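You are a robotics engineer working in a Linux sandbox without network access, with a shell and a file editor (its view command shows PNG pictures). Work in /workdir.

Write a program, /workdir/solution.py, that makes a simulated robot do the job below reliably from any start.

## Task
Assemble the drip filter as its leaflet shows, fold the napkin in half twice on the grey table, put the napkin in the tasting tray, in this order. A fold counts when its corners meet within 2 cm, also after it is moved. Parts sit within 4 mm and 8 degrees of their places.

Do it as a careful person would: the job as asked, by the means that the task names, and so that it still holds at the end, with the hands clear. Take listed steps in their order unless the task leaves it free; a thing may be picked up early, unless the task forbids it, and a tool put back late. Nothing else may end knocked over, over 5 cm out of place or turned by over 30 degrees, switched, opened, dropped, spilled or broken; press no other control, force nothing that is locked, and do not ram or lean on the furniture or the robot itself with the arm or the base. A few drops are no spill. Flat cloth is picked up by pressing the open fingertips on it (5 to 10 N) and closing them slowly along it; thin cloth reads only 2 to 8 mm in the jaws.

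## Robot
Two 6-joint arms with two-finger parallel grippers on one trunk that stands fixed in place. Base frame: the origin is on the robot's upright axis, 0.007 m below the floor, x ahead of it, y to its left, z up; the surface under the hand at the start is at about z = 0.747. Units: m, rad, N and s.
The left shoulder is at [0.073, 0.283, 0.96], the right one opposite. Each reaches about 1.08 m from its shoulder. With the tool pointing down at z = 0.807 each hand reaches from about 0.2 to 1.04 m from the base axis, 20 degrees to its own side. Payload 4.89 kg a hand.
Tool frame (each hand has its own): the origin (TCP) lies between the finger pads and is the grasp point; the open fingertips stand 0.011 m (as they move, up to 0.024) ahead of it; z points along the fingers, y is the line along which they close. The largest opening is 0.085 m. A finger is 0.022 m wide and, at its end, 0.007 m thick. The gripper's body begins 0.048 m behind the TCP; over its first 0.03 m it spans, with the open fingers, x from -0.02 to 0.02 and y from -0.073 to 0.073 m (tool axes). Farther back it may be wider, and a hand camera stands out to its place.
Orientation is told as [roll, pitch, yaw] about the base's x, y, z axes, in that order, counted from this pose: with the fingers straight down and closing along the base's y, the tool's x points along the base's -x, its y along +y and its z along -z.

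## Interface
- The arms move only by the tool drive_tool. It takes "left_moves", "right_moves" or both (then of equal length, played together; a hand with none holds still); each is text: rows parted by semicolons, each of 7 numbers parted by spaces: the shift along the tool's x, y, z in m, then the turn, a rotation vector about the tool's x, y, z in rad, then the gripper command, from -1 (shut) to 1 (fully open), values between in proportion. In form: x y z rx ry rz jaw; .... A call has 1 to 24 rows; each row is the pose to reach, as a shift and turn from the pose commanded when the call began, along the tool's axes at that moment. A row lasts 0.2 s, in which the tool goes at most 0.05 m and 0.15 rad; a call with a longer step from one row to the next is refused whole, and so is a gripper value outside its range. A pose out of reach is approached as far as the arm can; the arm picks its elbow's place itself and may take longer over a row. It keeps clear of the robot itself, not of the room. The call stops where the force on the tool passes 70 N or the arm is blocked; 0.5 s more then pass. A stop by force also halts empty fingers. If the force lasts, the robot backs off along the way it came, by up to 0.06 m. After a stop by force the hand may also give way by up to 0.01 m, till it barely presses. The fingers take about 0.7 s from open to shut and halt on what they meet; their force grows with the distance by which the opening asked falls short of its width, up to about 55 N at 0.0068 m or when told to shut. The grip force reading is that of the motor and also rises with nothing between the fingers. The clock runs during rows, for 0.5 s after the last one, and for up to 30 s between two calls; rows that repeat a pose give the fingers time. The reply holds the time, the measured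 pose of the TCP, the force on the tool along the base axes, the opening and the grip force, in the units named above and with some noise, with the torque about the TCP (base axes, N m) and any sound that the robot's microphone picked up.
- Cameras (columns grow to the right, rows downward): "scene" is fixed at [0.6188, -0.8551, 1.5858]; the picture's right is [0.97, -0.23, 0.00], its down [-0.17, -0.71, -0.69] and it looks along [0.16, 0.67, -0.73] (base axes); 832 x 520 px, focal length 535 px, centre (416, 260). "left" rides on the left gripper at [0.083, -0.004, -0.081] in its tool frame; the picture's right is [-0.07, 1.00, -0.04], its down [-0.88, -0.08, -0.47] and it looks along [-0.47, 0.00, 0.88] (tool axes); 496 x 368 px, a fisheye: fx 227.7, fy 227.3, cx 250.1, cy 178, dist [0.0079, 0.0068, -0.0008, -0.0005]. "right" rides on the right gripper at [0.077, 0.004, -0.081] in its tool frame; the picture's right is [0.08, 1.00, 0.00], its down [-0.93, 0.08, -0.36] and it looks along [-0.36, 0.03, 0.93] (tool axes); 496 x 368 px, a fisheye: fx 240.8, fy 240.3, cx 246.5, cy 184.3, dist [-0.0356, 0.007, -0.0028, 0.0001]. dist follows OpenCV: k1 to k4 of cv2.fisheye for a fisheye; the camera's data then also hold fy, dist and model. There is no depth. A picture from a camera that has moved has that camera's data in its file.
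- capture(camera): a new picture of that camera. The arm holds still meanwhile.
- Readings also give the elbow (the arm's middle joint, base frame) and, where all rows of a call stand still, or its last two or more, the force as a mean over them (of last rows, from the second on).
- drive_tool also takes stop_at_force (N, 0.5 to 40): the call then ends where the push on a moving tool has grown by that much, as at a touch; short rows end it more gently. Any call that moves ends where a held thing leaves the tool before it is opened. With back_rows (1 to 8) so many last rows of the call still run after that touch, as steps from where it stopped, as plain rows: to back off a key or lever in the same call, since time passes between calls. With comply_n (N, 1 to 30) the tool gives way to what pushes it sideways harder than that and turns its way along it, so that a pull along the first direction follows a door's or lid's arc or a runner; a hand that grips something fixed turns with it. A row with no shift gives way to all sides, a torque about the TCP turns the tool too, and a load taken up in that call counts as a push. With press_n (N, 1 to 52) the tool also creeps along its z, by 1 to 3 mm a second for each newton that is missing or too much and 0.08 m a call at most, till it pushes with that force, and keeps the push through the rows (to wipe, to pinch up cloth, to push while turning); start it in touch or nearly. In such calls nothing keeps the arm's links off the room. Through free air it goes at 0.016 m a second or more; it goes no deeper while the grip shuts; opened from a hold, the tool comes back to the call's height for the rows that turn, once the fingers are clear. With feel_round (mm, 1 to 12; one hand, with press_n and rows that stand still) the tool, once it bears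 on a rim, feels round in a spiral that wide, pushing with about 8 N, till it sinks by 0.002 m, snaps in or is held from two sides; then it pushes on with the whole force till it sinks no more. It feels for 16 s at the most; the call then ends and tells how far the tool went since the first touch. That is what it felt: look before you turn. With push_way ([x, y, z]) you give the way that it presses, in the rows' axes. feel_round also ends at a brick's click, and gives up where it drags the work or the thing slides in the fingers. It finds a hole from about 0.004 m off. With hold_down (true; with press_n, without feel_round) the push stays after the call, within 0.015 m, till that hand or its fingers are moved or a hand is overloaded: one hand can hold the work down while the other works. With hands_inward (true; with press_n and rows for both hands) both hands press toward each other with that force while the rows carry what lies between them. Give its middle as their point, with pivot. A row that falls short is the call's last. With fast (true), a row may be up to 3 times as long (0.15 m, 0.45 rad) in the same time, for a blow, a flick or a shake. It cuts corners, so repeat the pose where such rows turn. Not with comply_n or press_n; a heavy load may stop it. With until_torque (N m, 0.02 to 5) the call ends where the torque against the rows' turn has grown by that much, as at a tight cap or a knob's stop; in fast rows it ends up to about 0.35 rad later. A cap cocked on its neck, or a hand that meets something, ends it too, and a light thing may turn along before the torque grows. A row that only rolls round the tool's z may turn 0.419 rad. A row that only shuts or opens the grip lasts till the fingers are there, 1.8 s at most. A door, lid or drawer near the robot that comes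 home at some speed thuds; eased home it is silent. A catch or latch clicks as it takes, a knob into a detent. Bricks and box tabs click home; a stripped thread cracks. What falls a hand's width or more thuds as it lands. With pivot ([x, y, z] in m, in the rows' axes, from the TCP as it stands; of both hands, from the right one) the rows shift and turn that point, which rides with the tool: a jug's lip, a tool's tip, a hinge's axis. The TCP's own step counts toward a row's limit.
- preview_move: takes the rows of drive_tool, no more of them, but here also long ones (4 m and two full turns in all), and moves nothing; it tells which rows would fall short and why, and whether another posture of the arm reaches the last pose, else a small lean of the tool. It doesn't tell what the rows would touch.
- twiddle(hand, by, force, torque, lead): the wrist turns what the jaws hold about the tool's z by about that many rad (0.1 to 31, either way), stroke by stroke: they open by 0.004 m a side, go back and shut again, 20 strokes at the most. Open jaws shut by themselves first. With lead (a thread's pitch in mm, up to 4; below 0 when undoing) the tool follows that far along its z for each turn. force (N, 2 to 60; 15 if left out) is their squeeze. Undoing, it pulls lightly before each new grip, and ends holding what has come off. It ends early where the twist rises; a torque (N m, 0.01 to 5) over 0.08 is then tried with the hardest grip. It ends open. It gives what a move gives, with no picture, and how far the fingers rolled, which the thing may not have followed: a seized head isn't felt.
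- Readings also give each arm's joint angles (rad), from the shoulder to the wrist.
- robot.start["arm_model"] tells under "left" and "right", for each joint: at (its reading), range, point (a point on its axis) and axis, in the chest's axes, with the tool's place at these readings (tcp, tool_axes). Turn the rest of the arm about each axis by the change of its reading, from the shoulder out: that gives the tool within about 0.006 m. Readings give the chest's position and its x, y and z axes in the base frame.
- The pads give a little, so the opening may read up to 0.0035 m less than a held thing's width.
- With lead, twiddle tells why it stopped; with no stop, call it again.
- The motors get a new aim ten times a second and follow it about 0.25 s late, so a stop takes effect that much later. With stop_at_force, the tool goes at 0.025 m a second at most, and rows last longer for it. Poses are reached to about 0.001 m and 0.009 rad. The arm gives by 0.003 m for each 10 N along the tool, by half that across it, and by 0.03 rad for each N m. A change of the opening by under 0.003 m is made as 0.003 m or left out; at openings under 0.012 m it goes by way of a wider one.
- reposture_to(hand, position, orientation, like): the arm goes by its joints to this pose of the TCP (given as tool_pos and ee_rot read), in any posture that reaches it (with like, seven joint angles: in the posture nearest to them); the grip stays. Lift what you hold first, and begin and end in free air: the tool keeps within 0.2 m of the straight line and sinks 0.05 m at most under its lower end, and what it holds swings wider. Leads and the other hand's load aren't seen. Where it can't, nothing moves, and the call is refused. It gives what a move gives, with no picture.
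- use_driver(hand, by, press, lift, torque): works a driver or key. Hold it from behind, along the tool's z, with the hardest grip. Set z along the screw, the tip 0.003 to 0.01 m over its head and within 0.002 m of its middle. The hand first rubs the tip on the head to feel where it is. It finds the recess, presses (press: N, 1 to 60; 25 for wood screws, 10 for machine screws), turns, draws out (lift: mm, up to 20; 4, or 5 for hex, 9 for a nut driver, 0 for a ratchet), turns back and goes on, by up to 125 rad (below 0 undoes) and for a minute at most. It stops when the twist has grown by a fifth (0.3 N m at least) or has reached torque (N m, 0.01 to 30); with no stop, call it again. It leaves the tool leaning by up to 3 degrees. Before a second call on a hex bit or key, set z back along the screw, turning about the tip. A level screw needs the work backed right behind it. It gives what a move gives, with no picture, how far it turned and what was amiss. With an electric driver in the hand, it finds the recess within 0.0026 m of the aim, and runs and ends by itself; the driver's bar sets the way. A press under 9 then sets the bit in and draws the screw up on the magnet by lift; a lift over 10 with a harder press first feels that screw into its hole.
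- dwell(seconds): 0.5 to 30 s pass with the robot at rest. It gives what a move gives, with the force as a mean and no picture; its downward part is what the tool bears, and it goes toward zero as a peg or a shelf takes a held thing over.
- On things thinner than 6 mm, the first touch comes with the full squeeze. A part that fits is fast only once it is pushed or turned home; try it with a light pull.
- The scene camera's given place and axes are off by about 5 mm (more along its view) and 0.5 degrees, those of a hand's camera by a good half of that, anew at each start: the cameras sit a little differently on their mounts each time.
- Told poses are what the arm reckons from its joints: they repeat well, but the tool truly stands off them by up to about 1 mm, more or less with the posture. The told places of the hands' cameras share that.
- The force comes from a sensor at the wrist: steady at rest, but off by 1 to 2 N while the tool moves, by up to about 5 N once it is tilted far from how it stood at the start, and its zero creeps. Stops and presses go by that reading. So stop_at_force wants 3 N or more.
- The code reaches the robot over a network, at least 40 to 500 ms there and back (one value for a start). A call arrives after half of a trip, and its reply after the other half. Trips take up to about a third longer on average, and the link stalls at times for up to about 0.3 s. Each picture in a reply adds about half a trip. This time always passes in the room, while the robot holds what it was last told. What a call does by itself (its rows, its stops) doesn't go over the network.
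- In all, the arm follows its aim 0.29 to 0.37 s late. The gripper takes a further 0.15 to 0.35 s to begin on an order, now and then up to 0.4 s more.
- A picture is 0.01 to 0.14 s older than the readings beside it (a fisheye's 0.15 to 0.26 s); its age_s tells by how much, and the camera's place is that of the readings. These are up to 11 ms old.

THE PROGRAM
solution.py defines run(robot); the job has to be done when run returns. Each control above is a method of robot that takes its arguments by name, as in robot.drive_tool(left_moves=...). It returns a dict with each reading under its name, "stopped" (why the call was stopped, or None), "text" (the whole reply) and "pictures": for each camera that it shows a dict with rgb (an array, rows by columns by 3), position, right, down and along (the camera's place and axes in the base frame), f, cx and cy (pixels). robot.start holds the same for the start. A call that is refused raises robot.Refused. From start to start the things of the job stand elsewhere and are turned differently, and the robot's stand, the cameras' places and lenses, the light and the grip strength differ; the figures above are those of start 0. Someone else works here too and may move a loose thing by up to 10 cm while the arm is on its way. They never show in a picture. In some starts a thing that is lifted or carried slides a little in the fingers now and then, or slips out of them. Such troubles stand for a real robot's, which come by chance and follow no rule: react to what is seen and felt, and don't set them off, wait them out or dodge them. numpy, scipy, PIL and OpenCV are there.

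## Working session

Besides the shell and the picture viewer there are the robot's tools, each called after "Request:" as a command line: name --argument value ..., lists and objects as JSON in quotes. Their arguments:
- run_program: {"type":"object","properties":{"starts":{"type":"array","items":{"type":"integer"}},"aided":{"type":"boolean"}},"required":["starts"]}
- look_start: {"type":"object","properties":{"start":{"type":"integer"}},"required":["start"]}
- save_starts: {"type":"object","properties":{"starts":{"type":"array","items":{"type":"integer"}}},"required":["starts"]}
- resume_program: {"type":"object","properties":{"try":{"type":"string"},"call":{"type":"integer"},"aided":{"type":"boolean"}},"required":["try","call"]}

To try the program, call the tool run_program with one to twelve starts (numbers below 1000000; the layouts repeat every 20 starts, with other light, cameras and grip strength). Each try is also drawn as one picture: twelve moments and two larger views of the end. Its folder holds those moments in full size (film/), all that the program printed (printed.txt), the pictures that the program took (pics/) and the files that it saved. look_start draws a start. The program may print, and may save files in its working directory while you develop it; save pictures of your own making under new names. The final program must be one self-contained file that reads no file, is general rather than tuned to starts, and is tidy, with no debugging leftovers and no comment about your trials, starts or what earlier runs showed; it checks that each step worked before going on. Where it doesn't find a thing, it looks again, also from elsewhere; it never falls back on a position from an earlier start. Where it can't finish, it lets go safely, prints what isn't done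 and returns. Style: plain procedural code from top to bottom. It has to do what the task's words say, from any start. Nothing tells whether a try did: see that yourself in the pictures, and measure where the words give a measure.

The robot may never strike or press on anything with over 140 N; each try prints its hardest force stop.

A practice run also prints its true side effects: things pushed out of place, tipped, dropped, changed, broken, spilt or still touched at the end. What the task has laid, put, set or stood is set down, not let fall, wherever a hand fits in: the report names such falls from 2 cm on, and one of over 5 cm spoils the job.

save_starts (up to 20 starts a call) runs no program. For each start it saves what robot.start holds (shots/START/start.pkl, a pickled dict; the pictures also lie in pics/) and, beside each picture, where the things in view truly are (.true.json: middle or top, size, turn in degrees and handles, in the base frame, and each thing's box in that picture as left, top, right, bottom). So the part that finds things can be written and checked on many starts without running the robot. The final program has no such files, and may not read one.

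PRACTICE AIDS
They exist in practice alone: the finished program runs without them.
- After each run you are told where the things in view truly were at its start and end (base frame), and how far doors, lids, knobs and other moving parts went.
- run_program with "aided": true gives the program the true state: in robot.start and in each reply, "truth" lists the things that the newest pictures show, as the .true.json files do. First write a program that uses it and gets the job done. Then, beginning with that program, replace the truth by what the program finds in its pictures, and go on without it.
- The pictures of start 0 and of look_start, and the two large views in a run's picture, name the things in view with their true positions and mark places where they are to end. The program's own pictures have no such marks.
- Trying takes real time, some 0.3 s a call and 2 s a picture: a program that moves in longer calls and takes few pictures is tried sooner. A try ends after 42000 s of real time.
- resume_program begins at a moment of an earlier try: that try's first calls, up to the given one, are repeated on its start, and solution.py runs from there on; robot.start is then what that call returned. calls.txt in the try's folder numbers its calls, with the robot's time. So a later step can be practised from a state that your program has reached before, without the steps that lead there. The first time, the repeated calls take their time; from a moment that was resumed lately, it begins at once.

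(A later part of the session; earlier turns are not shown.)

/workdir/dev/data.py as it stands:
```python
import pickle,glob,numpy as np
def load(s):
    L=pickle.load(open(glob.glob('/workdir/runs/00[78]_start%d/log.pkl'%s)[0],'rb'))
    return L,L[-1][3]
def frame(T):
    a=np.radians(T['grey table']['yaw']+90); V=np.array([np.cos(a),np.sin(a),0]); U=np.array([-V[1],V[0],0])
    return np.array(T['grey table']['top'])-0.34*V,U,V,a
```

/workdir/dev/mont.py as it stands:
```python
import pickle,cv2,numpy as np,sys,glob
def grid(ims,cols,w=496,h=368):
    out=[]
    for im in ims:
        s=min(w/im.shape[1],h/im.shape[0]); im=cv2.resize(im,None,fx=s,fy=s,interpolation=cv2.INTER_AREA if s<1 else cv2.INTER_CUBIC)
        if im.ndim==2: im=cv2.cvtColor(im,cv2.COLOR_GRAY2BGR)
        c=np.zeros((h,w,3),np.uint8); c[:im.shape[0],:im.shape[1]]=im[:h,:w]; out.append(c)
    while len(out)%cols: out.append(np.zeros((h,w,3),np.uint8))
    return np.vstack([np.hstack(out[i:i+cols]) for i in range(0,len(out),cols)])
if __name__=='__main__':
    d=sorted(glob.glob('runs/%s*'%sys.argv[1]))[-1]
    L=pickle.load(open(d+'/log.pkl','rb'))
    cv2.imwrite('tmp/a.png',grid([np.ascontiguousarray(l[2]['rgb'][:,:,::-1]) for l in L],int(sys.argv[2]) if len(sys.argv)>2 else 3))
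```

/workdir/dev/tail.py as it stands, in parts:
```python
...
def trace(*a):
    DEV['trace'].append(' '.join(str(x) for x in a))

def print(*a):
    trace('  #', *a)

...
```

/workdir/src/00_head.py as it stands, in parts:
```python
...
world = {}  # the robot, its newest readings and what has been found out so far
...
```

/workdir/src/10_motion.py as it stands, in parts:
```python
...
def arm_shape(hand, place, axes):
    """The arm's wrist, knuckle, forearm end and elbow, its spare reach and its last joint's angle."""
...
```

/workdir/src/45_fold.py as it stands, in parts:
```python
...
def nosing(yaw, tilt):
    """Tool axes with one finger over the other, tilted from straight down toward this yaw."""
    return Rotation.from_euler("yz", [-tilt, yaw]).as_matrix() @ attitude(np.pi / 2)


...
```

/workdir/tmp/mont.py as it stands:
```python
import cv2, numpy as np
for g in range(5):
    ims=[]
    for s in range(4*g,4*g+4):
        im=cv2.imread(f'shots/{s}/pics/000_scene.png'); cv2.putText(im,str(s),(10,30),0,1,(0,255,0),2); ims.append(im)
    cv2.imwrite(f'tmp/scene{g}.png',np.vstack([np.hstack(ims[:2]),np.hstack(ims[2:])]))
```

```bash
cd /workdir && cat src/20_vision.py
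```

```text
# ---------------------------------------------------------------- pictures

def look(hand):
    """A picture from this hand's camera, with the hand's pose, all in the base frame."""
    picture = dict(world["robot"].capture(camera=hand)["pictures"][hand])
    place, axes = tool_pose(hand)
    picture.update(hand=hand, tcp=world["origin"] + world["axes"] @ place, tool=world["axes"] @ axes,
                   gap=finger_gap(hand), log=np.log(picture["rgb"].astype(np.float32) + 8))
    return picture


def camera_pose(picture):
    """The camera's place and axes, with the error of its mount taken out."""
    mount = world["mounts"][picture["hand"]]
    axes = world["axes"].T @ np.stack([picture["right"], picture["down"], picture["along"]], 1)
    return to_table(picture["position"]) + axes @ mount[:3], axes @ Rotation.from_rotvec(mount[3:]).as_matrix()


def project(picture, points):
    place, axes = camera_pose(picture)
    local = (points - place) @ axes
    off_axis = np.maximum(length(local[..., :2]), 1e-9)
    angle = np.arctan2(off_axis, local[..., 2])
    bent = angle * np.polyval([*picture["dist"][::-1], 1.0], angle ** 2)
    return local[..., :2] * (bent / off_axis)[..., None] * (picture["f"], picture["fy"]) + (picture["cx"], picture["cy"])


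def in_view(picture, points):
    """Which points lie inside the picture and aren't hidden by the camera's own gripper."""
    rows, columns = picture["rgb"].shape[:2]
    off = project(picture, points) - (columns / 2, rows / 2)
    seen = (abs(off[..., 0]) < columns / 2 - 3) & (abs(off[..., 1]) < rows / 2 - 3) & (length(off) < 0.49 * columns)
    tcp, tool = to_table(picture["tcp"]), world["axes"].T @ picture["tool"]
    eye, local = (camera_pose(picture)[0] - tcp) @ tool, (points - tcp) @ tool
    for face in (0.014, 0.0, -0.014):
        share = (eye[0] - face) / np.maximum(eye[0] - local[..., 0], 1e-6)
        y, z = (eye[k] + share * (local[..., k] - eye[k]) for k in (1, 2))
        behind = tips_ahead(picture["gap"]) + 0.003 - z
        outward = abs(y) - picture["gap"] / 2
        seen &= ~((share < 1) & (behind > 0) & (outward < np.minimum(0.012 + 0.6 * behind, 0.05))
                  & ((outward > -0.004) | (behind > 0.05)))
    return seen


def sample(image, pixels):
    flat = pixels.reshape(-1, pixels.shape[-2], 2).astype(np.float32)
    values = cv2.remap(image, flat[..., 0], flat[..., 1], cv2.INTER_LINEAR, borderMode=cv2.BORDER_REPLICATE)
    return values.reshape(pixels.shape[:-1] + image.shape[2:])


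def level_grid(low, high, step, z=0.0):
    """Points of a level rectangle; rows run along x, columns along y."""
    x, y = np.meshgrid(np.arange(low[0], high[0], step), np.arange(low[1], high[1], step), indexing="ij")
    return np.stack([x, y, np.full_like(x, z)], -1)


def plan_view(picture, grid):
    """The logarithm of the colour at the points of a level grid, and which of them are seen."""
    rows, columns = grid.shape[:2]
    step = grid[1, 0, 0] - grid[0, 0, 0]
    sparse = level_grid(grid[0, 0] - 2.5 * step, grid[-1, -1] + 8 * step, 4 * step, grid[0, 0, 2])
    layers = np.dstack([project(picture, sparse), in_view(picture, sparse)]).astype(np.float32)
    layers = cv2.resize(layers, None, fx=4, fy=4)[4:4 + rows, 4:4 + columns]
    return sample(picture["log"], layers[..., :2]), layers[..., 2] > 0.8


def blur(image, sigma):
    return cv2.GaussianBlur(image.astype(np.float32), (0, 0), sigma)


def best_line(evidence, grid, angles, low, high):
    """Direction of the normal and distance from the origin of the line that gathers the most evidence."""
    xy, weights = grid[evidence != 0][:, :2], evidence[evidence != 0]
    bins = int((high - low) / 0.001)
    votes = np.array([np.histogram(xy @ heading(a), bins, (low, high), weights=weights)[0] for a in angles])
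    votes = cv2.GaussianBlur(votes, (0, 1), 2.5)
    i, j = np.unravel_index(votes.argmax(), votes.shape)
    return angles[i], low + (j + 0.5) * (high - low) / bins, votes[i, j] * (grid[1, 0, 0] - grid[0, 0, 0]) ** 2 / 0.001


# ---------------------------------------------------------------- the grey table and the leaflet

def fit_table(pictures):
    """Put the frame on the corner between the front edge and the dark seam to the next table."""
    world["origin"], world["axes"] = at((0, 0), world["origin"][2]), np.eye(3)
    grid = level_grid((0.35, -0.55), (1.1, 0.75), 0.002)
    views = [plan_view(picture, grid) for picture in pictures]
    rise = sum(seen * np.clip(np.gradient(blur(view[..., 2], 1.0), axis=0), -0.12, 0.12) / 0.12 for view, seen in views)
    yaw, front, edge = best_line(rise * (grid[..., 1] < 0.1), grid, np.arange(-0.5, 0.5, 0.003), 0.35, 0.85)
    depth = grid[..., :2] @ heading(yaw) - front
    dark = sum(seen * np.clip(cv2.morphologyEx(blur(view[..., 1], 0.7), cv2.MORPH_BLACKHAT, np.ones((1, 11))) - 0.08, 0, 0.25)
               for view, seen in views) / 0.25
    _, side, seam = best_line(dark * (depth > 0.01) * (depth < 0.38), grid,
                              yaw + np.pi / 2 + np.arange(-0.002, 0.0021, 0.002), -0.1, 0.65)
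    world["axes"] = Rotation.from_euler("z", yaw).as_matrix()
    world["origin"] = world["origin"] + world["axes"] @ (front, side - 0.003, 0)
    return min(edge, seam) > 0.0004


def find_leaflet(pictures):
    """The leaflet's foot: the first long step up in brightness behind the working area."""
    grid = level_grid((0.3, -0.6), (0.6, -0.02), 0.002)
    rise = np.zeros(grid.shape[:2])
    for picture in pictures:
        view, seen = plan_view(picture, grid)
        red = cv2.morphologyEx(blur(view[..., 0], 0.7), cv2.MORPH_CLOSE, np.ones((7, 1)))
        rise += seen * np.clip(np.gradient(red, axis=0), -0.05, 0.05)
    angle, distance, _ = best_line(rise, grid - (0, -0.3, 0), np.arange(-0.3, 0.3, 0.005), 0.33, 0.57)
    world["leaflet"] = (heading(angle) * distance + (0, -0.3), heading(angle))


# ---------------------------------------------------------------- the napkin and the tray by their colours

TRAY_RIM, TRAY_FLOOR = 0.028, 0.005


def tint_view(picture, grid):
    """A plan view in which the grey table's colour is zero, and what of it is seen."""
    view, seen = plan_view(picture, level_grid((0.01, -0.94), (0.5, -0.01), 0.006))
    warmth = view[seen] @ (1, 0, -1)
    grey = np.median(view[seen][warmth < np.percentile(warmth, 25) + 0.06], 0)
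    view, seen = plan_view(picture, grid)
    return view - grey, seen


def largest_patch(mask):
    """The largest connected patch of a mask, with its holes filled."""
    outlines = cv2.findContours(np.uint8(mask), cv2.RETR_EXTERNAL, cv2.CHAIN_APPROX_NONE)[0]
    patch = np.zeros(mask.shape, np.uint8)
    if outlines:
        cv2.drawContours(patch, [max(outlines, key=cv2.contourArea)], 0, 1, -1)
    return patch > 0


def morph(mask, operation, size):
    return cv2.morphologyEx(np.uint8(mask), operation, cv2.getStructuringElement(cv2.MORPH_ELLIPSE, (size, size))) > 0


def note_patch(name, points, top):
    """Enter a flat thing among the obstacles as a set of small cylinders."""
    cells = np.unique(np.round(points[:, :2] / 0.02), axis=0) * 0.02
    world["things"][name] = (cells[:, None], 0.008, top)


def find_heap(pictures):
    """Note where the crumpled napkin lies."""
    grid = level_grid((0.0, -0.75), (0.5, -0.2), 0.002, 0.01)
    views = [tint_view(picture, grid) for picture in pictures]
    votes = sum(seen * np.sign(view @ (1, -1, 0) - 0.38) for view, seen in views)
    heap = largest_patch(morph(morph(votes > 0, cv2.MORPH_CLOSE, 9), cv2.MORPH_OPEN, 9))
    need(heap.sum() > 1500, "the napkin isn't to be seen")
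    note_patch("napkin", grid[heap], 0.04)


def find_tray(picture):
    """Note the middle, yaw and size of the tray's rim, in a picture from above it. Tells whether it was found."""
    grid = level_grid((-0.02, -0.95), (0.5, -0.55), 0.001, TRAY_RIM)
    view, seen = tint_view(picture, grid)
    view = blur(view, 1.0)
    eye = camera_pose(picture)[0]
    beyond = eye + (grid - eye) * eye[2] / (eye[2] - TRAY_RIM)
    cloth = morph(morph(view @ (1, -1, 0) > 0.42, cv2.MORPH_OPEN, 15), cv2.MORPH_DILATE, 15)
    wood = seen & (view @ (1, 0, -1) > 0.16) & ~cloth & (beyond[..., 0] > 0.004) & (beyond[..., 1] > -0.943)
    points = grid[largest_patch(morph(wood, cv2.MORPH_OPEN, 21))]
    if len(points) < 20000:
        return False
    middle, size, angle = cv2.minAreaRect(np.float32(points[:, :2]))
    world["tray"] = (np.array(middle), wrap(4 * np.radians(angle)) / 4, min(size))
    note_patch("tray", points, TRAY_RIM)
    return max(size) < 1.15 * min(size)


# ---------------------------------------------------------------- finding the filter's parts

# In the leaflet's order, at the kit's nominal size: outer radius, height, height of the foot in the
# finished stack, and the circular edges (radius, height) by which each part is known.
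PARTS = {
    "coaster": dict(radius=0.043, height=0.013, foot=0.0, edges=[(0.043, 0.0122), (0.0337, 0.0112)]),
    "glass": dict(radius=0.032, height=0.078, foot=0.006,
                  edges=[(0.032, 0.078), (0.0285, 0.078), (0.032, 0.001), (0.032, 0.0135)]),
    "plate": dict(radius=0.040, height=0.017, foot=0.0785, edges=[(0.040, 0.0163), (0.037, 0.0163), (0.0295, 0.0105)]),
    "cup": dict(radius=0.0275, height=0.050, foot=0.0862, edges=[(0.0277, 0.050), (0.0243, 0.050)]),
    "press": dict(radius=0.023, height=0.040, foot=0.088, edges=[(0.0232, 0.003), (0.0062, 0.039)]),
    "lid": dict(radius=0.029, height=0.028, foot=0.130, edges=[(0.0275, 0.0103), (0.029, 0.008), (0.0086, 0.026)]),
}
ROUND = np.c_[heading(np.linspace(0, 2 * np.pi, 72, endpoint=False)), np.zeros(72)]


def edge_field(picture, grid):
    """Edge directions as doubled angles, with a strength that levels off just above the picture's grain."""
    view, seen = plan_view(picture, grid)
    dx, dy = np.gradient(blur(view, 0.8), axis=(0, 1))
    power = (dx ** 2 + dy ** 2).sum(-1)
    weight = seen / (power + (3 * np.median(power[seen]) if seen.any() else 0) + 1e-6)
    return np.float32((dx ** 2 - dy ** 2).sum(-1) * weight), np.float32((2 * dx * dy).sum(-1) * weight), np.float32(seen)


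def part_score(picture, name, grid, scale):
    """Maps of how well the part's edges show (0 to 1) if it stood at each grid point, and how much of it is in view."""
    step = grid[1, 0, 0] - grid[0, 0, 0]
    matches, shares = [], []
    for radius, height in np.array(PARTS[name]["edges"]) * scale:
        cosine, sine, seen = edge_field(picture, grid + UP * height)
        span = int(radius / step) + 3
        x, y = np.mgrid[-span:span + 1, -span:span + 1]
        ring = np.exp(-(np.hypot(x, y) - radius / step) ** 2 / 0.5)
        ring, twice = ring / ring.sum(), 2 * np.arctan2(y, x)
        shares.append(cv2.filter2D(seen, -1, ring))
        match = cv2.filter2D(cosine, -1, ring * np.cos(twice)) + cv2.filter2D(sine, -1, ring * np.sin(twice))
        matches.append(np.maximum(match, 0) / np.maximum(shares[-1], 0.45))
    return np.exp(np.mean(np.log(np.array(matches) + 0.1), 0)) - 0.1, np.mean(shares, 0)


def tint_share(pictures, grid, mix, least, most):
    """In what share of the views a mix of the colour channels lies this far above the table's."""
    total, weight = 0.0, 0.2
    for picture in pictures:
        view, seen = plan_view(picture, grid + 0.012 * UP)
        if seen.any():
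            tint = blur(view @ mix, 2.5)
            tint -= np.median(tint[seen])
            total, weight = total + (seen & (tint > least) & (tint < most)), weight + seen
    return blur(total / weight, 0.015 / (grid[1, 0, 0] - grid[0, 0, 0]))


def joint_score(pictures, name, grid, scale):
    """The part's score over several views, which may disagree by a few millimetres."""
    total, weight = 0.0, 0.3
    for picture in pictures:
        score, share = part_score(picture, name, grid, scale)
        total, weight = total + cv2.dilate(score, np.ones((3, 3))) * share ** 2, weight + share ** 2
    score = blur(total / weight, 0.8)
    if name == "glass":
        return score * tint_share(pictures, grid, (-1.3, 2, -0.7), 0.035, 0.3)
    red = tint_share(pictures, grid, (1, -1, 0), 0.12, np.inf)
    return score * ((red > 0.4) == (name == "coaster"))


def edge_strength(pictures, name, feet, scale=None, axes=np.eye(3)):
    """For each trial place of the part's foot, the contrast across its edges."""
    edges = np.array(PARTS[name]["edges"]) * (scale or world["scale"])
    outline = (edges[:, 0, None, None] * ROUND + edges[:, 1, None, None] * UP) @ axes.T
    total = np.zeros(len(feet))
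    for picture in pictures:
        pixels = project(picture, feet[:, None, None] + outline)
        normal = unit(np.roll(pixels, 1, 2) - np.roll(pixels, -1, 2))[..., ::-1] * (0.6, -0.6)
        contrast = length(sample(picture["log"], pixels + normal) - sample(picture["log"], pixels - normal))
        total += (np.sqrt(contrast) * in_view(picture, feet.mean(0) + outline) * edges[:, :1]).sum((1, 2))
    return total


def refine(pictures, name, foot, span=0.003):
    """The best place of the part's foot near this one, at the same height."""
    for step in (span / 5, span / 20):
        feet = foot + level_grid((-5, -5), (5.5, 5.5), 1).reshape(-1, 3) * step
        foot = feet[edge_strength(pictures, name, feet).argmax()]
    return foot


def spot(picture, name, near, within):
    """Where the part stands, if within this distance of a place, and how well it shows there."""
    reach = within + 1.3 * PARTS[name]["radius"]
    grid = level_grid(near[:2] - reach, near[:2] + reach, 0.0008, near[2])
    score = part_score(picture, name, grid, world["scale"])[0] * (length(grid - near) <= within)
    return refine([picture], name, grid.reshape(-1, 3)[score.argmax()], 0.002), score.max()


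def search_area():
    """A grid over the table's left part, and where on it a part can stand."""
    grid = level_grid((-0.03, -0.62), (0.54, 0.05), 0.0012)
    foot, inward = world["leaflet"]
    return grid, (grid[..., 0] > 0.005) & (grid[..., 1] < 0) & ((grid[..., :2] - foot) @ inward < -0.015)


def kit_scale(pictures):
    """The size of this kit, from the coaster: the round, red-brown thing."""
    grid, free = search_area()
    score = sum(joint_score(pictures, "coaster", grid[::2, ::2], scale) for scale in (0.95, 1.05))
    near = grid[::2, ::2].reshape(-1, 3)[(score * free[::2, ::2]).argmax()]
    grid = level_grid(near[:2] - 0.06, near[:2] + 0.06, 0.001)
    return max(np.arange(0.86, 1.16, 0.01),
               key=lambda scale: sum(part_score(picture, "coaster", grid, scale)[0].max() for picture in pictures))


def find_parts(pictures, names):
    """Give each of these parts its own place on the table, the clearest first; also tell how well each shows."""
    grid, free = search_area()
    if "coaster" not in names:
        free &= length(grid - world["feet"]["coaster"]) > 0.055
    maps = {name: joint_score(pictures, name, grid, world["scale"]) * free for name in names}
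    feet, scores = {}, {}
    while maps:
        name = max(maps, key=lambda n: maps[n].max())
        score = maps.pop(name)
        feet[name], scores[name] = grid.reshape(-1, 3)[score.argmax()], score.max()
        for other in maps:
            maps[other] *= length(grid - feet[name]) > 0.9 * (PARTS[name]["radius"] + PARTS[other]["radius"])
    return feet, scores


def calibrate(pictures, feet):
    """Fit the cameras' mounts and the kit's scale so that all views agree on where the parts stand."""
    names = list(feet)
    for span in (0.007, 0.002):
        sights = []
        for picture in pictures:
            for i, name in enumerate(names):
                rim = UP * PARTS[name]["edges"][0][1] * world["scale"]
                ray = feet[name] + rim - camera_pose(picture)[0]
                if unit(ray)[2] < -0.55 and in_view(picture, feet[name] + rim + PARTS[name]["radius"] * ROUND).mean() > 0.8:
                    sights.append((picture, i, rim, project(picture, refine([picture], name, feet[name], span) + rim)))

        def misfit(values):
            world["mounts"] = dict(zip(HANDS, values[:12].reshape(2, 6)))
            errors = [project(picture, at(values[12 + 2 * i:], 0) + rim) - pixel for picture, i, rim, pixel in sights]
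            return np.concatenate(errors + [values[:12] / np.tile([0.008] * 3 + [0.016] * 3, 2)])

        guess = np.concatenate([world["mounts"][hand] for hand in HANDS] + [feet[name][:2] for name in names])
        values = least_squares(misfit, guess, loss="soft_l1", f_scale=0.4, x_scale=0.001).x
        misfit(values)
        feet = {name: at(values[12 + 2 * i:], 0) for i, name in enumerate(names)}
        world["scale"] = max(world["scale"] + np.arange(-0.03, 0.03, 0.003),
                             key=lambda s: sum(edge_strength(pictures, n, feet[n][None], s)[0] for n in names))
    return feet
```

```bash
cd /workdir && cat src/30_assembly.py
```

```text
# ---------------------------------------------------------------- looking over the table

def view_from(hand, xy, height, yaw, lean=0.0):
    """A picture from as near to this pose as the hand gets."""
    axes = attitude(yaw, lean)
    place = pull_into_reach(hand, at(xy, height), axes)
    while place[2] < 0.3 and room_left(arm_balls(hand, place, axes, WIDE_OPEN)) < 0.015:
        place = pull_into_reach(hand, place + (-0.005, 0, 0.015), axes)
    spin = arm_shape(hand, place, axes)[2]
    park(other(hand))
    fly(hand, place, axes @ Rotation.from_euler("z", spin - np.clip(spin, -2.9, 2.9)).as_matrix(), WIDE_OPEN)
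    return look(hand)


def find_table():
    """Find the table's edges by sight and its height by touch."""
    for ahead in (0.68, 0.75, 0.6):
        travel({hand: [(to_table((ahead, y, 1.1)), world["axes"].T @ attitude(0, -0.15), WIDE_OPEN)]
                for hand, y in zip(HANDS, (0.22, -0.38))})
        pictures = [look(hand) for hand in HANDS]
        if fit_table(pictures):
            break
    else:
        need(False, "the grey table isn't to be seen")
    grid = level_grid((0.0, -0.7), (0.25, -0.42), 0.002)
    view, seen = tint_view(pictures[1], grid)
    bare = seen & (abs(blur(view, 1.5) @ (1, 0, -1)) < 0.12) & (abs(blur(view, 1.5) - blur(view, 8))[..., 0] < 0.08)
    room = cv2.distanceTransform(np.pad(np.uint8(bare), 1), cv2.DIST_L2, 3)[1:-1, 1:-1]
    xy = grid.reshape(-1, 3)[room.argmax()]
    move("right", at(xy, 0.055), attitude(0), 0.0)
    need(feel_down("right", at(xy, -0.005)) > 0, "the table top wasn't felt")
    world["origin"] = world["origin"] + UP * (tool_pose("right")[0][2] - tips_ahead(0) + 0.0005)
    move("right", at(xy, 0.12))
    fit_table(pictures)
    return pictures


def survey_views():
    return [view_from(*view) for view in (
        ("right", (0.27, -0.5), 0.17, 0.0), ("right", (0.31, -0.3), 0.17, 1.5), ("right", (0.27, -0.26), 0.17, 2.9, -0.3),
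        ("left", (0.19, -0.34), 0.17, 0.0), ("left", (0.19, -0.12), 0.17, 0.0), ("left", (0.31, -0.18), 0.17, -1.5),
        ("left", (0.2, -0.2), 0.17, -2.7))]


def look_for_tray():
    need(any(find_tray(view_from("right", *view)) for view in (
        ((0.22, -0.8), 0.27, 0.0), ((0.2, -0.74), 0.3, 1.5), ((0.2, -0.8), 0.3, -1.5))), "the tray isn't to be seen")


def note_part(name, foot):
    world["feet"][name] = foot
    world["things"][name] = (foot[:2], PARTS[name]["radius"] * world["scale"], foot[2] + PARTS[name]["height"] * world["scale"])


def survey():
    """Find the table and everything on it."""
    overview = find_table()
    look_for_tray()
    pictures = survey_views()
    find_leaflet(overview + pictures)
    find_heap(overview + pictures)
    world["scale"] = kit_scale(pictures)
    feet, _ = find_parts(pictures, list(PARTS))
    for name, foot in calibrate(pictures, feet).items():
        note_part(name, foot)


def search_again():
    """Look over the table again for every part that has nothing stacked on it."""
    if len(world["stacked"]) == 1:
        world["stacked"] = []
    names = [name for name in PARTS if name not in world["stacked"]]
    for _ in range(2):
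        pictures = survey_views()
        feet, scores = find_parts(pictures, names)
        missing = [name for name in names if scores[name] < (0.06 if name == "glass" else 0.22)]
        if not missing:
            break
    need(not missing, "not to be seen standing on the table: " + ", ".join(missing))
    for name in names:
        note_part(name, refine(pictures, name, feet[name]))


# ---------------------------------------------------------------- handling the filter's parts

# How each part is held, at the kit's nominal size: the width between the pads, how far the grip
# lies beside the part's axis (where a rim is pinched), the heights of the gripped face's top and
# of the fingertips, and the play that the fingers have on each side when they come and go.
GRIPS = {
    "coaster": [dict(width=0.012, aside=0.037, top=0.012, tips=0.006, play=0.006)],
    "glass": [dict(width=0.064, aside=0.0, top=0.078, tips=0.046, play=0.008)],
    "plate": [dict(width=0.080, aside=0.0, top=0.0165, tips=0.003, play=0.008),
              dict(width=0.0045, aside=0.0377, top=0.0165, tips=0.012, play=0.005)],
    "cup": [dict(width=0.055, aside=0.0, top=0.050, tips=0.020, play=0.008)],
    "press": [dict(width=0.0135, aside=0.0, top=0.040, tips=0.030, play=0.006)],
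    "lid": [dict(width=0.018, aside=0.0, top=0.028, tips=0.014, play=0.008)],
}


def grip_offset(grip, axes):
    """From the part's foot to the TCP of a hand that holds it with these axes."""
    sine, cosine, depth = abs(axes[2, 0]) + 1e-6, -axes[2, 2], grip["top"] - grip["tips"]
    if grip["aside"]:
        forward = 0.011 * cosine - (min(depth / sine, 0.022) * cosine - depth * sine / cosine) / 2
    else:
        forward = (depth - 0.011 * sine) / 2 * sine / cosine + 0.004 * sine
    return (at(forward * unit(axes[:2, 2]), grip["tips"] + 0.011 * sine)
            + axes @ (0, grip["aside"], -tips_ahead(grip["width"])))


def best_yaw(hand, name, foot, grip):
    """The merit of the roomiest way for this hand to hold the part there with this grip, and the tool's axes."""
    outward, best = bearing(foot - shoulder(hand)), (-np.inf, None)
    for turn in np.arange(-3, 3.1, 0.2):
        axes = attitude(outward + turn, grip["lean"])
        place = foot + grip_offset(grip, axes)
        if reaches(hand, place, axes) and reaches(hand, place + 0.025 * UP, axes):
            room = room_left(arm_balls(hand, place, axes, grip["free"]), [name] + world["stacked"] * bool(foot[2]))
            merit = 40 * min(room, 0.012) + 100 * min(room, 0.002) - 2 * abs(grip["lean"]) - 0.02 * abs(turn)
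            best = max(best, (merit, axes), key=first)
    return best


def best_grip(hand, name, most_lean):
    """The merit of the most upright and roomy grip by which this hand can take the part, and that grip."""
    fitting = [grip for grip in GRIPS[name] if grip["width"] * world["scale"] < WIDE_OPEN - 0.003]
    sized = {key: value * world["scale"] for key, value in fitting[world["missed"].count(name) % len(fitting)].items()}
    sized.update(hand=hand, free=min(sized["width"] + 2 * sized["play"], WIDE_OPEN))
    best = (-np.inf, None)
    for lean in sorted(np.arange(-most_lean, most_lean + 0.01, 0.08), key=abs):
        for aside in {sized["aside"], -sized["aside"]} if best[0] < 0.6 - 2 * abs(lean) else ():
            grip = dict(sized, lean=lean, aside=aside)
            merit, grip["axes"] = best_yaw(hand, name, world["feet"][name], grip)
            best = max(best, (merit, grip), key=first)
    return best


def sight(hand, name):
    """Look for the part near where it is thought to stand, and note its place. Tells whether it is there."""
    foot, score = spot(look(hand), name, world["feet"][name], 0.015)
    print(name, "seen %.1f %.2f" % (1000 * length(foot - world["feet"][name]), score))
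    if score < (0.2 if name == "glass" else 0.35):
        return False
    note_part(name, foot)
    return True


def holds(grip):
    return finger_gap(grip["hand"]) > max(grip["width"] - 0.0038, 0.0008)


def clear_above(name, grip):
    """How far the hand rises from its grip till the fingertips are well above the part."""
    return UP * (PARTS[name]["height"] * world["scale"] - grip["tips"] + 0.025)


def let_go(name, grip):
    """Open the fingers, in the cup only by a little, and rise clear of the part."""
    hand = grip["hand"]
    place, axes = tool_pose(hand)
    move(hand, place + UP * (0.004 if name == "press" and place[2] > 0.1 else 0.001))
    work_fingers(hand, grip["width"] + 0.003 if name == "press" else grip["free"])
    risen = place + clear_above(name, grip)
    travel({hand: [(risen - 0.015 * UP, None, None), (pull_into_reach(hand, risen, axes), None, None)]}, step=0.015)
    move(hand, gap=max(grip["free"], 0.06))


def take(name, grip):
    """Grip the part that the hand hovers over. Tells the way from its foot to the TCP, or None if that failed."""
    hand, foot = grip["hand"], world["feet"][name]
    place = foot + grip_offset(grip, grip["axes"])
    move(hand, gap=grip["free"])
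    move(hand, place + clear_above(name, grip) - 0.018 * UP, grip["axes"])
    if grip["aside"]:
        high = feel_down(hand, place)
        move(hand, tool_pose(hand)[0] + 0.0008 * UP)
    else:
        high = feel_down(hand, place + 0.005 * UP) + 0.005
    if high < 0.003:
        work_fingers(hand, grip["width"])
        move(hand, gap=max(grip["width"] - 0.0065, 0))
        if holds(grip):
            place, axes = tool_pose(hand)
            if grip["aside"]:
                return place - spot(look(hand), name, foot, 0.008)[0]
            return place - foot - axes[:, 1] * ((place - foot) @ axes[:, 1])
    world["missed"].append(name)
    let_go(name, grip)
    return None


def seat(name, grip, offset, target, axes):
    """Lower the held part onto the target; where it stops on a rim, try places round about."""
    hand, tries = grip["hand"], []
    shifts = [radius * heading(bearing(axes[:, 0]) + turn * np.pi / 3) for radius in (0.0014, 0.0028) for turn in (0, 3, 1, 4, 2, 5)]
    for shift in [(0, 0)] + shifts + [None]:
        back_to_best = shift is None or (tries and np.ptp([high for high, _ in tries]) > 0.0025)
        place = min(tries, key=first)[1] if back_to_best else target + offset + at(shift, 0)
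        if tries:
            move(hand, tool_pose(hand)[0] + 0.008 * UP)
        move(hand, at(place, tool_pose(hand)[0][2]), axes)
        if not holds(grip):
            return
        tries.append((feel_down(hand, place), place))
        print("%s %.1f" % ("HIGH" if target[2] else "put", 1000 * tries[-1][0]))
        if back_to_best or tries[-1][0] < 0.0025 or not target[2] or not holds(grip):
            return


def bring(name, grip, target):
    """Take the part and stand it on the target. Tells whether its place is known afterward."""
    hand, axes = grip["hand"], grip["axes"]
    park(other(hand))
    hover = world["feet"][name] + grip_offset(dict(grip, aside=0), axes) + clear_above(name, grip)
    fly(hand, pull_into_reach(hand, hover, axes), axes, max(grip["free"], 0.06))
    if not sight(hand, name):
        return False
    offset = take(name, grip)
    if offset is None:
        return sight(hand, name)
    del world["things"][name]
    load = np.c_[(PARTS[name]["radius"] * world["scale"] * ROUND[::9] - offset) @ axes, np.full(8, 0.004)]
    axes = best_yaw(hand, name, target, grip)[1]
    offset = axes @ grip["axes"].T @ offset
    move(hand, tool_pose(hand)[0] + (0.055 if name == "press" and world["feet"][name][2] else 0.012) * UP, step=0.008)
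    if holds(grip):
        fly(hand, target + offset + UP * (0.07 if name == "press" and target[2] else 0.02), axes, load=load)
    stack_stands = True
    if holds(grip) and target[2]:
        picture = look(hand)
        stack_stands = any(spot(picture, below, world["feet"][below], 0.004)[1] > 0.2 for below in world["stacked"])
    if holds(grip) and not stack_stands:
        target = world["feet"][name]
        axes, offset = grip["axes"], grip["axes"] @ axes.T @ offset
        fly(hand, target + offset + 0.02 * UP, axes, load=load)
    if holds(grip):
        seat(name, grip, offset, target, axes)
    foot = tool_pose(hand)[0] - tool_pose(hand)[1] @ axes.T @ offset
    note_part(name, at(foot, target[2] * (length((foot - target)[:2]) < 0.03)))
    let_go(name, grip)
    if name == "press" and world["feet"][name][2]:
        axes = attitude(bearing(foot - shoulder(hand)) - 2.4)
        fly(hand, at(foot, PARTS["lid"]["foot"] + 0.06) - 0.07 * axes[:, 0], axes)
    return stack_stands and sight(hand, name)


def free_spot(name, hands, site):
    """A clear place on the table that these hands reach upright, near to where the part stands."""
    best = (-np.inf, None)
    for foot in level_grid((0.06, -0.56), (0.34, -0.06), 0.02).reshape(-1, 3):
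        if all(reaches(hand, at(foot, 0.13), attitude(0)) for hand in hands):
            room = min(room_left(np.array([[*foot, 0.0]]), [name]), length(foot[:2] - site) - 0.06)
            best = max(best, (min(room, 0.075) - 0.03 * length(foot - world["feet"][name]), foot), key=first)
    need(best[0] > PARTS[name]["radius"], "there is no room to put the %s down" % name)
    return best[1]


def choose_site():
    """The hand that builds and the place for the stack that leaves the arms the most room for the napkin."""
    balls = []
    for hand, y in zip(HANDS, (-0.3, -0.62)):
        for x in (0.04, 0.18, 0.32):
            outward = bearing((x, y) - shoulder(hand)[:2])
            lean = next((l for l in np.arange(0, 0.9, 0.05) if reaches(hand, at((x, y), 0.03), attitude(outward, l))), 0.9)
            balls.append(arm_balls(hand, at((x, y), 0.025), attitude(outward, lean), 0.04))
    balls, options = np.vstack(balls), []
    for hand, low, high in (("left", (0.06, -0.12), (0.46, -0.055)), ("right", (0.3, -0.89), (0.55, -0.72))):
        for foot in level_grid(low, high, 0.01).reshape(-1, 3):
            disc = np.c_[foot + 0.046 * ROUND[::6], np.zeros(12)]
            if reaches(hand, at(foot, 0.21), attitude(0)) and room_left(disc, PARTS) > 0.02:
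                crowd = sum(length(foot - world["feet"][name]) < 0.11 for name in list(PARTS)[1:])
                options.append((min(room_beside(balls, foot[:2], 0.045, 0.175), 0.06) - 0.01 * crowd
                                - 0.02 * length(foot - world["feet"]["coaster"]) - 0.03 * (hand == "right"), hand, foot[:2]))
    need(options, "there is no free place for the filter")
    return max(options, key=first)[1:]


def assemble():
    """Stack the parts in the leaflet's order; one that is in the way, far off or badly seated is first put aside."""
    builder, site = choose_site()
    print(builder, site)
    for _ in range(20):
        name, *later = list(PARTS)[len(world["stacked"]):]
        target = at(site, PARTS[name]["foot"] * world["scale"])
        in_the_way = [n for n in later if name == "coaster" and length(world["feet"][n] - target) < 0.06 + PARTS[n]["radius"]]
        merit, grip = best_grip(builder, name, 0 if name == "press" else 0.16)
        if in_the_way or merit < -0.5 or world["feet"][name][2]:
            moved = (in_the_way + [name])[0]
            merit, grip = max((best_grip(hand, moved, 0.8) for hand in (builder, other(builder))),
                              key=lambda option: option[0] + 0.15 * bool(option[1] and option[1]["hand"] == builder))
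            need(merit > -3, "the %s is out of reach" % moved)
            known = bring(moved, grip, free_spot(moved, {grip["hand"], builder}, site))
        else:
            known = bring(name, grip, target)
        if not known:
            search_again()
        elif length(world["feet"][name] - target) < (0.008 if name == "coaster" else 0.003):
            world["stacked"].append(name)
            if not later:
                return
            site = site + (world["feet"][name][:2] - site) * {"glass": 0.5, "press": 0}.get(name, 1)
    need(False, "the %s won't go into its place" % name)
```

```bash
cd /workdir && cat dev/tail.py dev/e8.py dev/e9.py dev/off.py dev/snaps.py dev/p.sh dev/sum.sh dev/nv.py; ls runs | tail -30; df -h . | tail -1
```

```text
# ================================================================ dev tail
import pickle as _pk, time as _time, traceback as _tb, sys as _sys, copy as _copy, builtins as _bi
DEV = dict(pics=[], truth={}, n=0, trace=[], marks={})
FULL = {'coaster': 'coaster', 'glass': 'tasting glass', 'plate': 'filter plate', 'cup': 'filter cup', 'press': 'filter press', 'lid': 'filter lid'}
np.set_printoptions(precision=4, suppress=True, linewidth=200)

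def trace(*a):
    DEV['trace'].append(' '.join(str(x) for x in a))

def print(*a):
    trace('  #', *a)

def _stack(n=3):
    f, out = _sys._getframe(2), []
    while f and f.f_code.co_name != 'run':
        if f.f_code.co_name not in ('send_rows', 'travel', 'move', 'call'):
            out.append(f.f_code.co_name + (':' + f.f_locals['name'] if isinstance(f.f_locals.get('name'), str) and len(out) < 2 else ''))
        f = f.f_back
    return '<'.join(out[:n])

def _state():
    return _copy.deepcopy({k: v for k, v in world.items() if k not in ('robot', 'reply') and not k.startswith('pic')})

class _Proxy:
    def __init__(self, robot):
        self.r, self.start, self.Refused = robot, robot.start, robot.Refused
        self.take(robot.start)
    def take(self, r):
        tr = r.get('truth') or []
        for t in (tr['things'] if isinstance(tr, dict) else tr):
            DEV['truth'][t['name']] = dict(t, call=DEV['n'])
    def __getattr__(self, m):
        def call(**kw):
            r = getattr(self.r, m)(**kw)
            DEV['n'] += 1
            self.take(r)
            if m == 'capture':
                trace(DEV['n'], 'pic', len(DEV['pics']), kw['camera'], _stack())
            else:
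                hs = [h for h in HANDS if h + '_moves' in kw] or HANDS
                snd = [l for l in r['text'].split('\n') if 'sound' in l.lower() or 'heard' in l.lower() or 'felt' in l.lower() or 'first touch' in l.lower()]
                trace(DEV['n'], '%.0fs' % r['time'], _stack(), *['%s %s g%.4f F%s' % (h[0].upper(), to_table(r[h + '_tool_pos']), r[h + '_finger_gap'], r[h + '_wrist_force']) for h in hs], r['stopped'] or '', *snd)
            return r
        return call

_look = look
def look(hand):
    p = _look(hand)
    DEV['pics'].append(dict(pic={k: v for k, v in p.items() if k != 'log'}, where=_stack(5), truth=dict(DEV['truth']), world=_state(), call=DEV['n']))
    return p

def mark(tag):
    DEV['marks'][tag] = (DEV['n'], _state(), dict(DEV['truth']))
    trace('MARK', tag, DEV['n'], np.round(corners() * 1000).astype(int).tolist() if 'napkin' in DEV['truth'] and DEV['truth']['napkin']['call'] > 0 else '')

def _marked(fn):
    def wrapped(*a, **k):
        mark(fn.__name__ + str(sum(t.startswith(fn.__name__) for t in DEV['marks'])))
        return fn(*a, **k)
    return wrapped

for _n in ('assemble', 'see_napkin', 'fold_back', 'drop_cloth', 'fold_once', 'fold_twice', 'put_in_tray'):
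    if _n in globals():
        globals()[_n] = _marked(globals()[_n])

_run = run
def run(robot):
    t0 = _time.process_time()
    try:
        globals().get('experiment', _run)(_Proxy(robot))
    except Exception:
        trace(_tb.format_exc())
        _bi.print(_tb.format_exc().strip().split("\n")[-1])
    mark('end')
    trace('cpu %.0f' % (_time.process_time() - t0))
    open('trace.txt', 'w').write('\n'.join(DEV['trace']) + '\n')
    _pk.dump(DEV['pics'], open('log.pkl', 'wb'))
    _pk.dump(DEV['marks'], open('marks.pkl', 'wb'))

def resume(robot, folder, mark=None, pic=None):
    world.clear()
    if mark:
        DEV['n'], state, DEV['truth'] = _pk.load(open('/workdir/runs/%s/marks.pkl' % folder, 'rb'))[mark]
    else:
        l = _pk.load(open('/workdir/runs/%s/log.pkl' % folder, 'rb'))[pic]
        DEV['n'], state, DEV['truth'] = l['call'], l['world'], l['truth']
    world.update(state, robot=robot)
    world['reply'] = robot.dwell(seconds=0.5)

def true_foot(name):
    t = DEV['truth'][FULL[name]]
    return to_table(t['centre']) - UP * t['size'][2] / 2, t['tilt']

def corners():
    return to_table(DEV['truth']['napkin']['own_corners'])

def snap(tag, camera='scene', zoom=False, quiet=False):
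    p = world['robot'].capture(camera=camera)['pictures'][camera]
    im = np.ascontiguousarray(p['rgb'][:, :, ::-1])
    if camera == 'scene':
        c = (world['origin'] + world['axes'] @ (0.15, -0.62, 0.05) - p['position']) @ np.stack([p['right'], p['down'], p['along']], 1)
        u, v = (c[:2] / c[2] * p['f'] + (p['cx'], p['cy'])).astype(int)
        im = cv2.resize(im[max(v - 120, 0):v + 120, max(u - 160, 0):u + 160], None, fx=1.55, fy=1.55, interpolation=cv2.INTER_CUBIC)
    if zoom:
        im = cv2.resize(im[120:300, 130:370], None, fx=2, fy=2, interpolation=cv2.INTER_CUBIC)
    cv2.putText(im, '%d %s' % (DEV['n'], tag), (5, 15), 0, .5, (0, 255, 255))
    DEV['snaps'] = DEV.get('snaps', 0) + 1
    cv2.imwrite('snap%02d.png' % DEV['snaps'], im)
    if 'napkin' in DEV['truth'] and not quiet:
        print(tag, DEV['n'], np.round(corners() * 1000).astype(int).tolist(), DEV['truth']['napkin']['lies_open'], 'top %.0f' % (1000 * (DEV['truth']['napkin']['top_z'] - world['origin'][2])))

def experiment(robot):
    resume(robot, '022_start21', mark='fold_back0')
    hold = dict(left=attitude(-np.pi / 2), right=attitude(np.pi / 2)); w = 0.295
    carry_edge(hold, [((0.03, LANE, 0.33), w)])
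    drape(hold, w, 0.31); fold_back(hold, w, 0.032); drop_cloth(HANDS)
    put_in_tray(fold_twice(see_napkin()))

def experiment(robot):
    resume(robot, '026_start21', mark='end')
    hand = 'right'
    fly(hand, np.array([0.02, -0.42, 0.2]), attitude(np.pi / 2))
    origin, frame = tool_pose(hand)
    for y in (-0.42, -0.55):
      for yaw, tilt in ((0, 0.8), (0, 1.0), (0, 1.2), (0, 1.4), (0, 1.57), (0.6, 1.3), (0.6, 1.57)):
        for x in (-0.01, -0.06):
            axes = nosing(yaw, tilt); place = np.array([x, y, -0.01]) - 0.02 * axes[:, 2]
            row = " ".join("%.5f" % v for v in (*((place - origin) @ frame), *Rotation.from_matrix(frame.T @ axes).as_rotvec(), 1))
            print(y, yaw, tilt, x, robot.r.preview_move(right_moves=row)['text'][:170].replace('\n', ' '))
# offline loader: exec's src/*.py into this namespace and converts logged pictures
import glob,sys,pickle,time
sys.path.insert(0,'/workdir/dev')
for _f in sorted(glob.glob('/workdir/src/*.py')): exec(compile(open(_f).read(),_f,'exec'))
from mont import grid as montage
import data
FULL={'coaster':'coaster','glass':'tasting glass','plate':'filter plate','cup':'filter cup','press':'filter press','lid':'filter lid'}
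def conv(p):
    p=dict(p); p.setdefault('tool',p.get('R')); p['log']=np.log(p['rgb'].astype(np.float32)+8); return p
def fresh(z):
    world.clear(); world.update(origin=np.array([0,0,z]),axes=np.eye(3),mounts={h:np.zeros(6) for h in HANDS},things={},shoulders={'left':np.array([.06,.42,.96]),'right':np.array([.06,-.42,.96])})
def logged(run):
    return pickle.load(open(sorted(glob.glob('/workdir/runs/%s*'%run))[-1]+'/log.pkl','rb'))
def use(l):
    world.clear(); world.update(l['world']); return conv(l['pic'])
def draw(p,sh,cs,truth=None,tag=''):
    g=sh['grid']; v,seen=plan_view(p,g)
    im=np.uint8(np.clip(np.exp(v)-8,0,255)*(0.5+0.5*seen[...,None]))[...,::-1].copy()
    im[...,0]=np.maximum(im[...,0],np.uint8(np.clip(sh['stripes']/.25,0,1)*255))
    k=sh['step']/0.0013*max(1,0.5/(g.shape[0]*sh['step'])); im=cv2.resize(im[::-1,::-1],None,fx=k,fy=k)
    px=lambda q:tuple(int(x) for x in ((g[-1,-1,:2]-q[:2])/sh['step']*k+k/2)[::-1])
    if sh['cloth'].any():
        for q in outline(sh)[::4]: cv2.circle(im,px(q),0,(0,0,0))
    for c in cs:
        for w in c['ways']: cv2.line(im,px(c['tip']),px(c['tip']+.025*w),(0,255,255))
        cv2.putText(im,'%.2f'%c['own'],px(c['tip']),0,.45,(255,255,255))
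    if truth and 'napkin' in truth:
        for q in to_table(truth['napkin']['own_corners']): cv2.circle(im,px(q),3,(0,255,0))
    cv2.putText(im,tag,(3,12),0,.5,(0,255,255)); return im
# python3 dev/snaps.py RUN cols [ids] -> tmp/a.png
import sys,glob,cv2
sys.path.insert(0,'/workdir/dev'); from mont import grid
fs=sorted(glob.glob('/workdir/runs/%s*/snap*.png'%sys.argv[1]))
if sys.argv[3:]: fs=[fs[int(i)] for i in sys.argv[3:]]
cv2.imwrite('/workdir/tmp/a.png',grid([cv2.imread(f) for f in fs],int(sys.argv[2]),400,300))
grep -h "#\|Error\|held thing\|File\|MARK" /workdir/runs/$1*/trace.txt | cut -c1-200
for d in /workdir/runs/$1*; do echo -n "${d##*/}: "; grep "#\|^RuntimeError\|^[A-Za-z]*Error\|cpu\|held thing" $d/trace.txt | sed 's/^[0-9]* [0-9]*s \([^ ]*\) .*held thing.*/LOST \1/' | cut -c1-160 | tr '\n' ';' | sed 's/  */ /g; s/# //g'; echo; done
# python3 dev/nv.py RUN cols [filter] -> plan views of napkin pictures
exec(open('/workdir/dev/off.py').read())
ims=[]
for d in sorted(glob.glob('/workdir/runs/%s*'%sys.argv[1])):
  for i,l in enumerate(logged(d.split('/')[-1])):
    if any(f in l['where'] or f==str(i) for f in (sys.argv[3:] or ['see_napkin'])):
        p=use(l)
        if 'view_from' in l['where']: sh=napkin_view(p,(-0.05,-0.76),(0.46,-0.2))
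        else: c=to_table(p['tcp'])[:2]; sh=napkin_view(p,c-(.2,.15),c+(.1,.15),.001)
        ims.append(draw(p,sh,find_corners(sh),l['truth'],'%s p%d c%d'%(d.split('start')[-1],i,l['call'])))
n=int(sys.argv[2]); w=min(430,1800//n)
cv2.imwrite('/workdir/tmp/a.png',montage(ims,n,w,int(w*.91)))
011_start20
011_start21
011_start30
011_start38
012_start20
012_start21
012_start30
012_start38
013_start21
014_start21
015_start20
015_start21
015_start24
015_start29
015_start31
015_start35
016_start24
016_start29
016_start31
017_start20
018_start20
019_start20
020_start20
021_start21
022_start21
023_start21
024_start21
025_start21
026_start21
027_start21
/dev/vda        252G  3.0G   79G   4% /
```

View /workdir/start0/pics/000_scene.png

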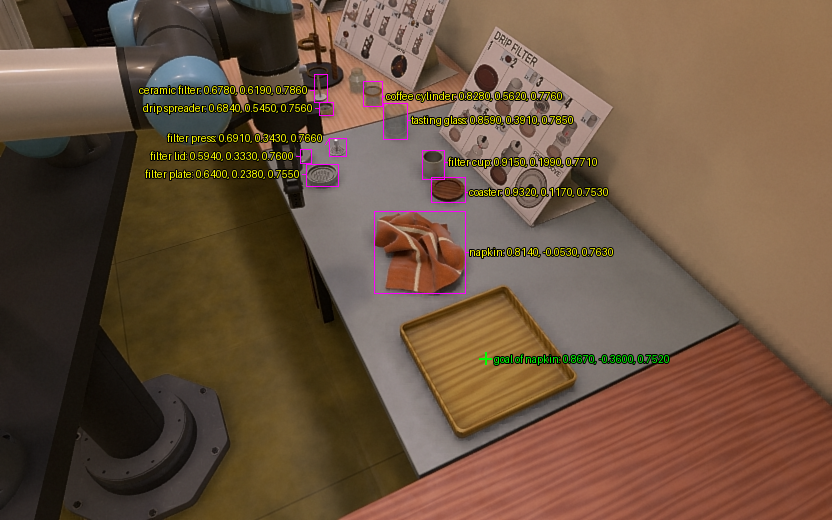

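```bash
cd /workdir && cat > tmp/t9.py <<'E'
exec(open('/workdir/dev/off.py').read())
world.update(pickle.load(open('runs/026_start21/marks.pkl','rb'))['end'][1])
for l in open('runs/027_start21/trace.txt'):
    if l.startswith('  #'):
        w=l.split(); y,yaw,tilt,x=map(float,w[1:5])
        axes = nosing(yaw, tilt); place = np.array([x, y, -0.01]) - 0.02 * axes[:, 2]
        pts,spare,spin=arm_shape('right',place,axes)
        print(y,yaw,tilt,x,'span %.3f spin %.2f'%(0.817-spare,spin),' '.join(w[5:])[:90])
import json
t=json.load(open(glob.glob('shots/0/pics/*scene*.true.json')[0]))
print([x['name'] for x in (t['things'] if isinstance(t,dict) else t)])
print([x for x in (t['things'] if isinstance(t,dict) else t) if x['name']=='napkin'])
s=pickle.load(open('shots/0/start.pkl','rb')); print(s['arm_model']['right']['range'])
E
python3 tmp/t9.py
```

```text
-0.42 0.0 0.8 -0.01 span 0.296 spin 1.31 every row is in reach
-0.42 0.0 0.8 -0.06 span 0.261 spin 1.26 every row is in reach
-0.42 0.0 1.0 -0.01 span 0.313 spin 1.34 every row is in reach
-0.42 0.0 1.0 -0.06 span 0.282 spin 1.30 every row is in reach
-0.42 0.0 1.2 -0.01 span 0.348 spin 1.40 every row is in reach
-0.42 0.0 1.2 -0.06 span 0.322 spin 1.37 every row is in reach
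-0.42 0.0 1.4 -0.01 span 0.395 spin 1.49 right hand would fall short: row 1 (row 1: joint 4 at its end (1 is at the shoulder); shor
-0.42 0.0 1.4 -0.06 span 0.373 spin 1.47 right hand would fall short: row 1 (row 1: joint 4 at its end (1 is at the shoulder); shor
-0.42 0.0 1.57 -0.01 span 0.440 spin 1.57 right hand would fall short: row 1 (row 1: joint 4 at its end (1 is at the shoulder); shor
-0.42 0.0 1.57 -0.06 span 0.420 spin 1.57 right hand would fall short: row 1 (row 1: joint 4 at its end (1 is at the shoulder); shor
-0.42 0.6 1.3 -0.01 span 0.327 spin 1.80 right hand would fall short: row 1 (row 1: joint 4 at its end (1 is at the shoulder); shor
-0.42 0.6 1.3 -0.06 span 0.296 spin 1.81 right hand would fall short: row 1 (row 1: joint 4 at its end (1 is at the shoulder); shor
-0.42 0.6 1.57 -0.01 span 0.402 spin 1.57 right hand would fall short: row 1 (row 1: joint 4 at its end (1 is at the shoulder); shor
-0.42 0.6 1.57 -0.06 span 0.374 spin 1.57 right hand would fall short: row 1 (row 1: joint 4 at its end (1 is at the shoulder); shor
-0.55 0.0 0.8 -0.01 span 0.229 spin 1.61 every row is in reach
-0.55 0.0 0.8 -0.06 span 0.188 spin 1.62 right hand would fall short: row 1 (row 1: the arm would meet the robot's body; short by 0
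-0.55 0.0 1.0 -0.01 span 0.249 spin 1.60 every row is in reach
-0.55 0.0 1.0 -0.06 span 0.215 spin 1.61 right hand would fall short: row 1 (row 1: the arm would meet the robot's body; short by 0
-0.55 0.0 1.2 -0.01 span 0.286 spin 1.60 right hand would fall short: row 1 (row 1: joint 4 at its end (1 is at the shoulder); shor
-0.55 0.0 1.2 -0.06 span 0.259 spin 1.60 right hand would fall short: row 1 (row 1: the arm would meet the robot's body; short by 0
-0.55 0.0 1.4 -0.01 span 0.335 spin 1.58 right hand would fall short: row 1 (row 1: joint 4 at its end (1 is at the shoulder); shor
-0.55 0.0 1.4 -0.06 span 0.311 spin 1.59 right hand would fall short: row 1 (row 1: joint 4 at its end (1 is at the shoulder); shor
-0.55 0.0 1.57 -0.01 span 0.381 spin 1.57 right hand would fall short: row 1 (row 1: joint 4 at its end (1 is at the shoulder); shor
-0.55 0.0 1.57 -0.06 span 0.358 spin 1.57 right hand would fall short: row 1 (row 1: joint 4 at its end (1 is at the shoulder); shor
-0.55 0.6 1.3 -0.01 span 0.279 spin 2.25 right hand would fall short: row 1 (row 1: the arm would meet the robot's body; short by 0
-0.55 0.6 1.3 -0.06 span 0.214 spin 2.68 right hand would fall short: row 1 (row 1: the arm would meet the robot's body; short by 0
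-0.55 0.6 1.57 -0.01 span 0.390 spin 1.57 right hand would fall short: row 1 (row 1: the arm would meet the robot's body; short by 0
-0.55 0.6 1.57 -0.06 span 0.361 spin 1.58 right hand would fall short: row 1 (row 1: the arm would meet the robot's body; short by 0
['coaster', 'tasting glass', 'filter plate', 'filter cup', 'filter press', 'filter lid', 'napkin', 'grey table', 'tasting tray', 'tower lid', 'drip spreader', 'water vessel', 'ceramic filter', 'coffee cylinder']
[{'name': 'napkin', 'centre': [0.814, -0.053, 0.763], 'corners': [[0.751, 0.037, 0.769], [0.724, -0.156, 0.748], [0.873, -0.173, 0.767], [0.894, -0.013, 0.764]], 'top_z': 0.797, 'own_corners': [[0.787, -0.008, 0.748], [0.835, 0.042, 0.764], [0.899, -0.027, 0.749], [0.724, -0.156, 0.748]], 'lies_open': 0.31, 'box': [374, 211, 465, 293]}]
[[-2.96706, 2.96706], [-1.65806, 1.95477], [0.0, 0.0], [0.03491, 2.86234], [-1.15192, 4.76475], [-2.96706, 2.96706], [-3.05433, 3.05433]]
```

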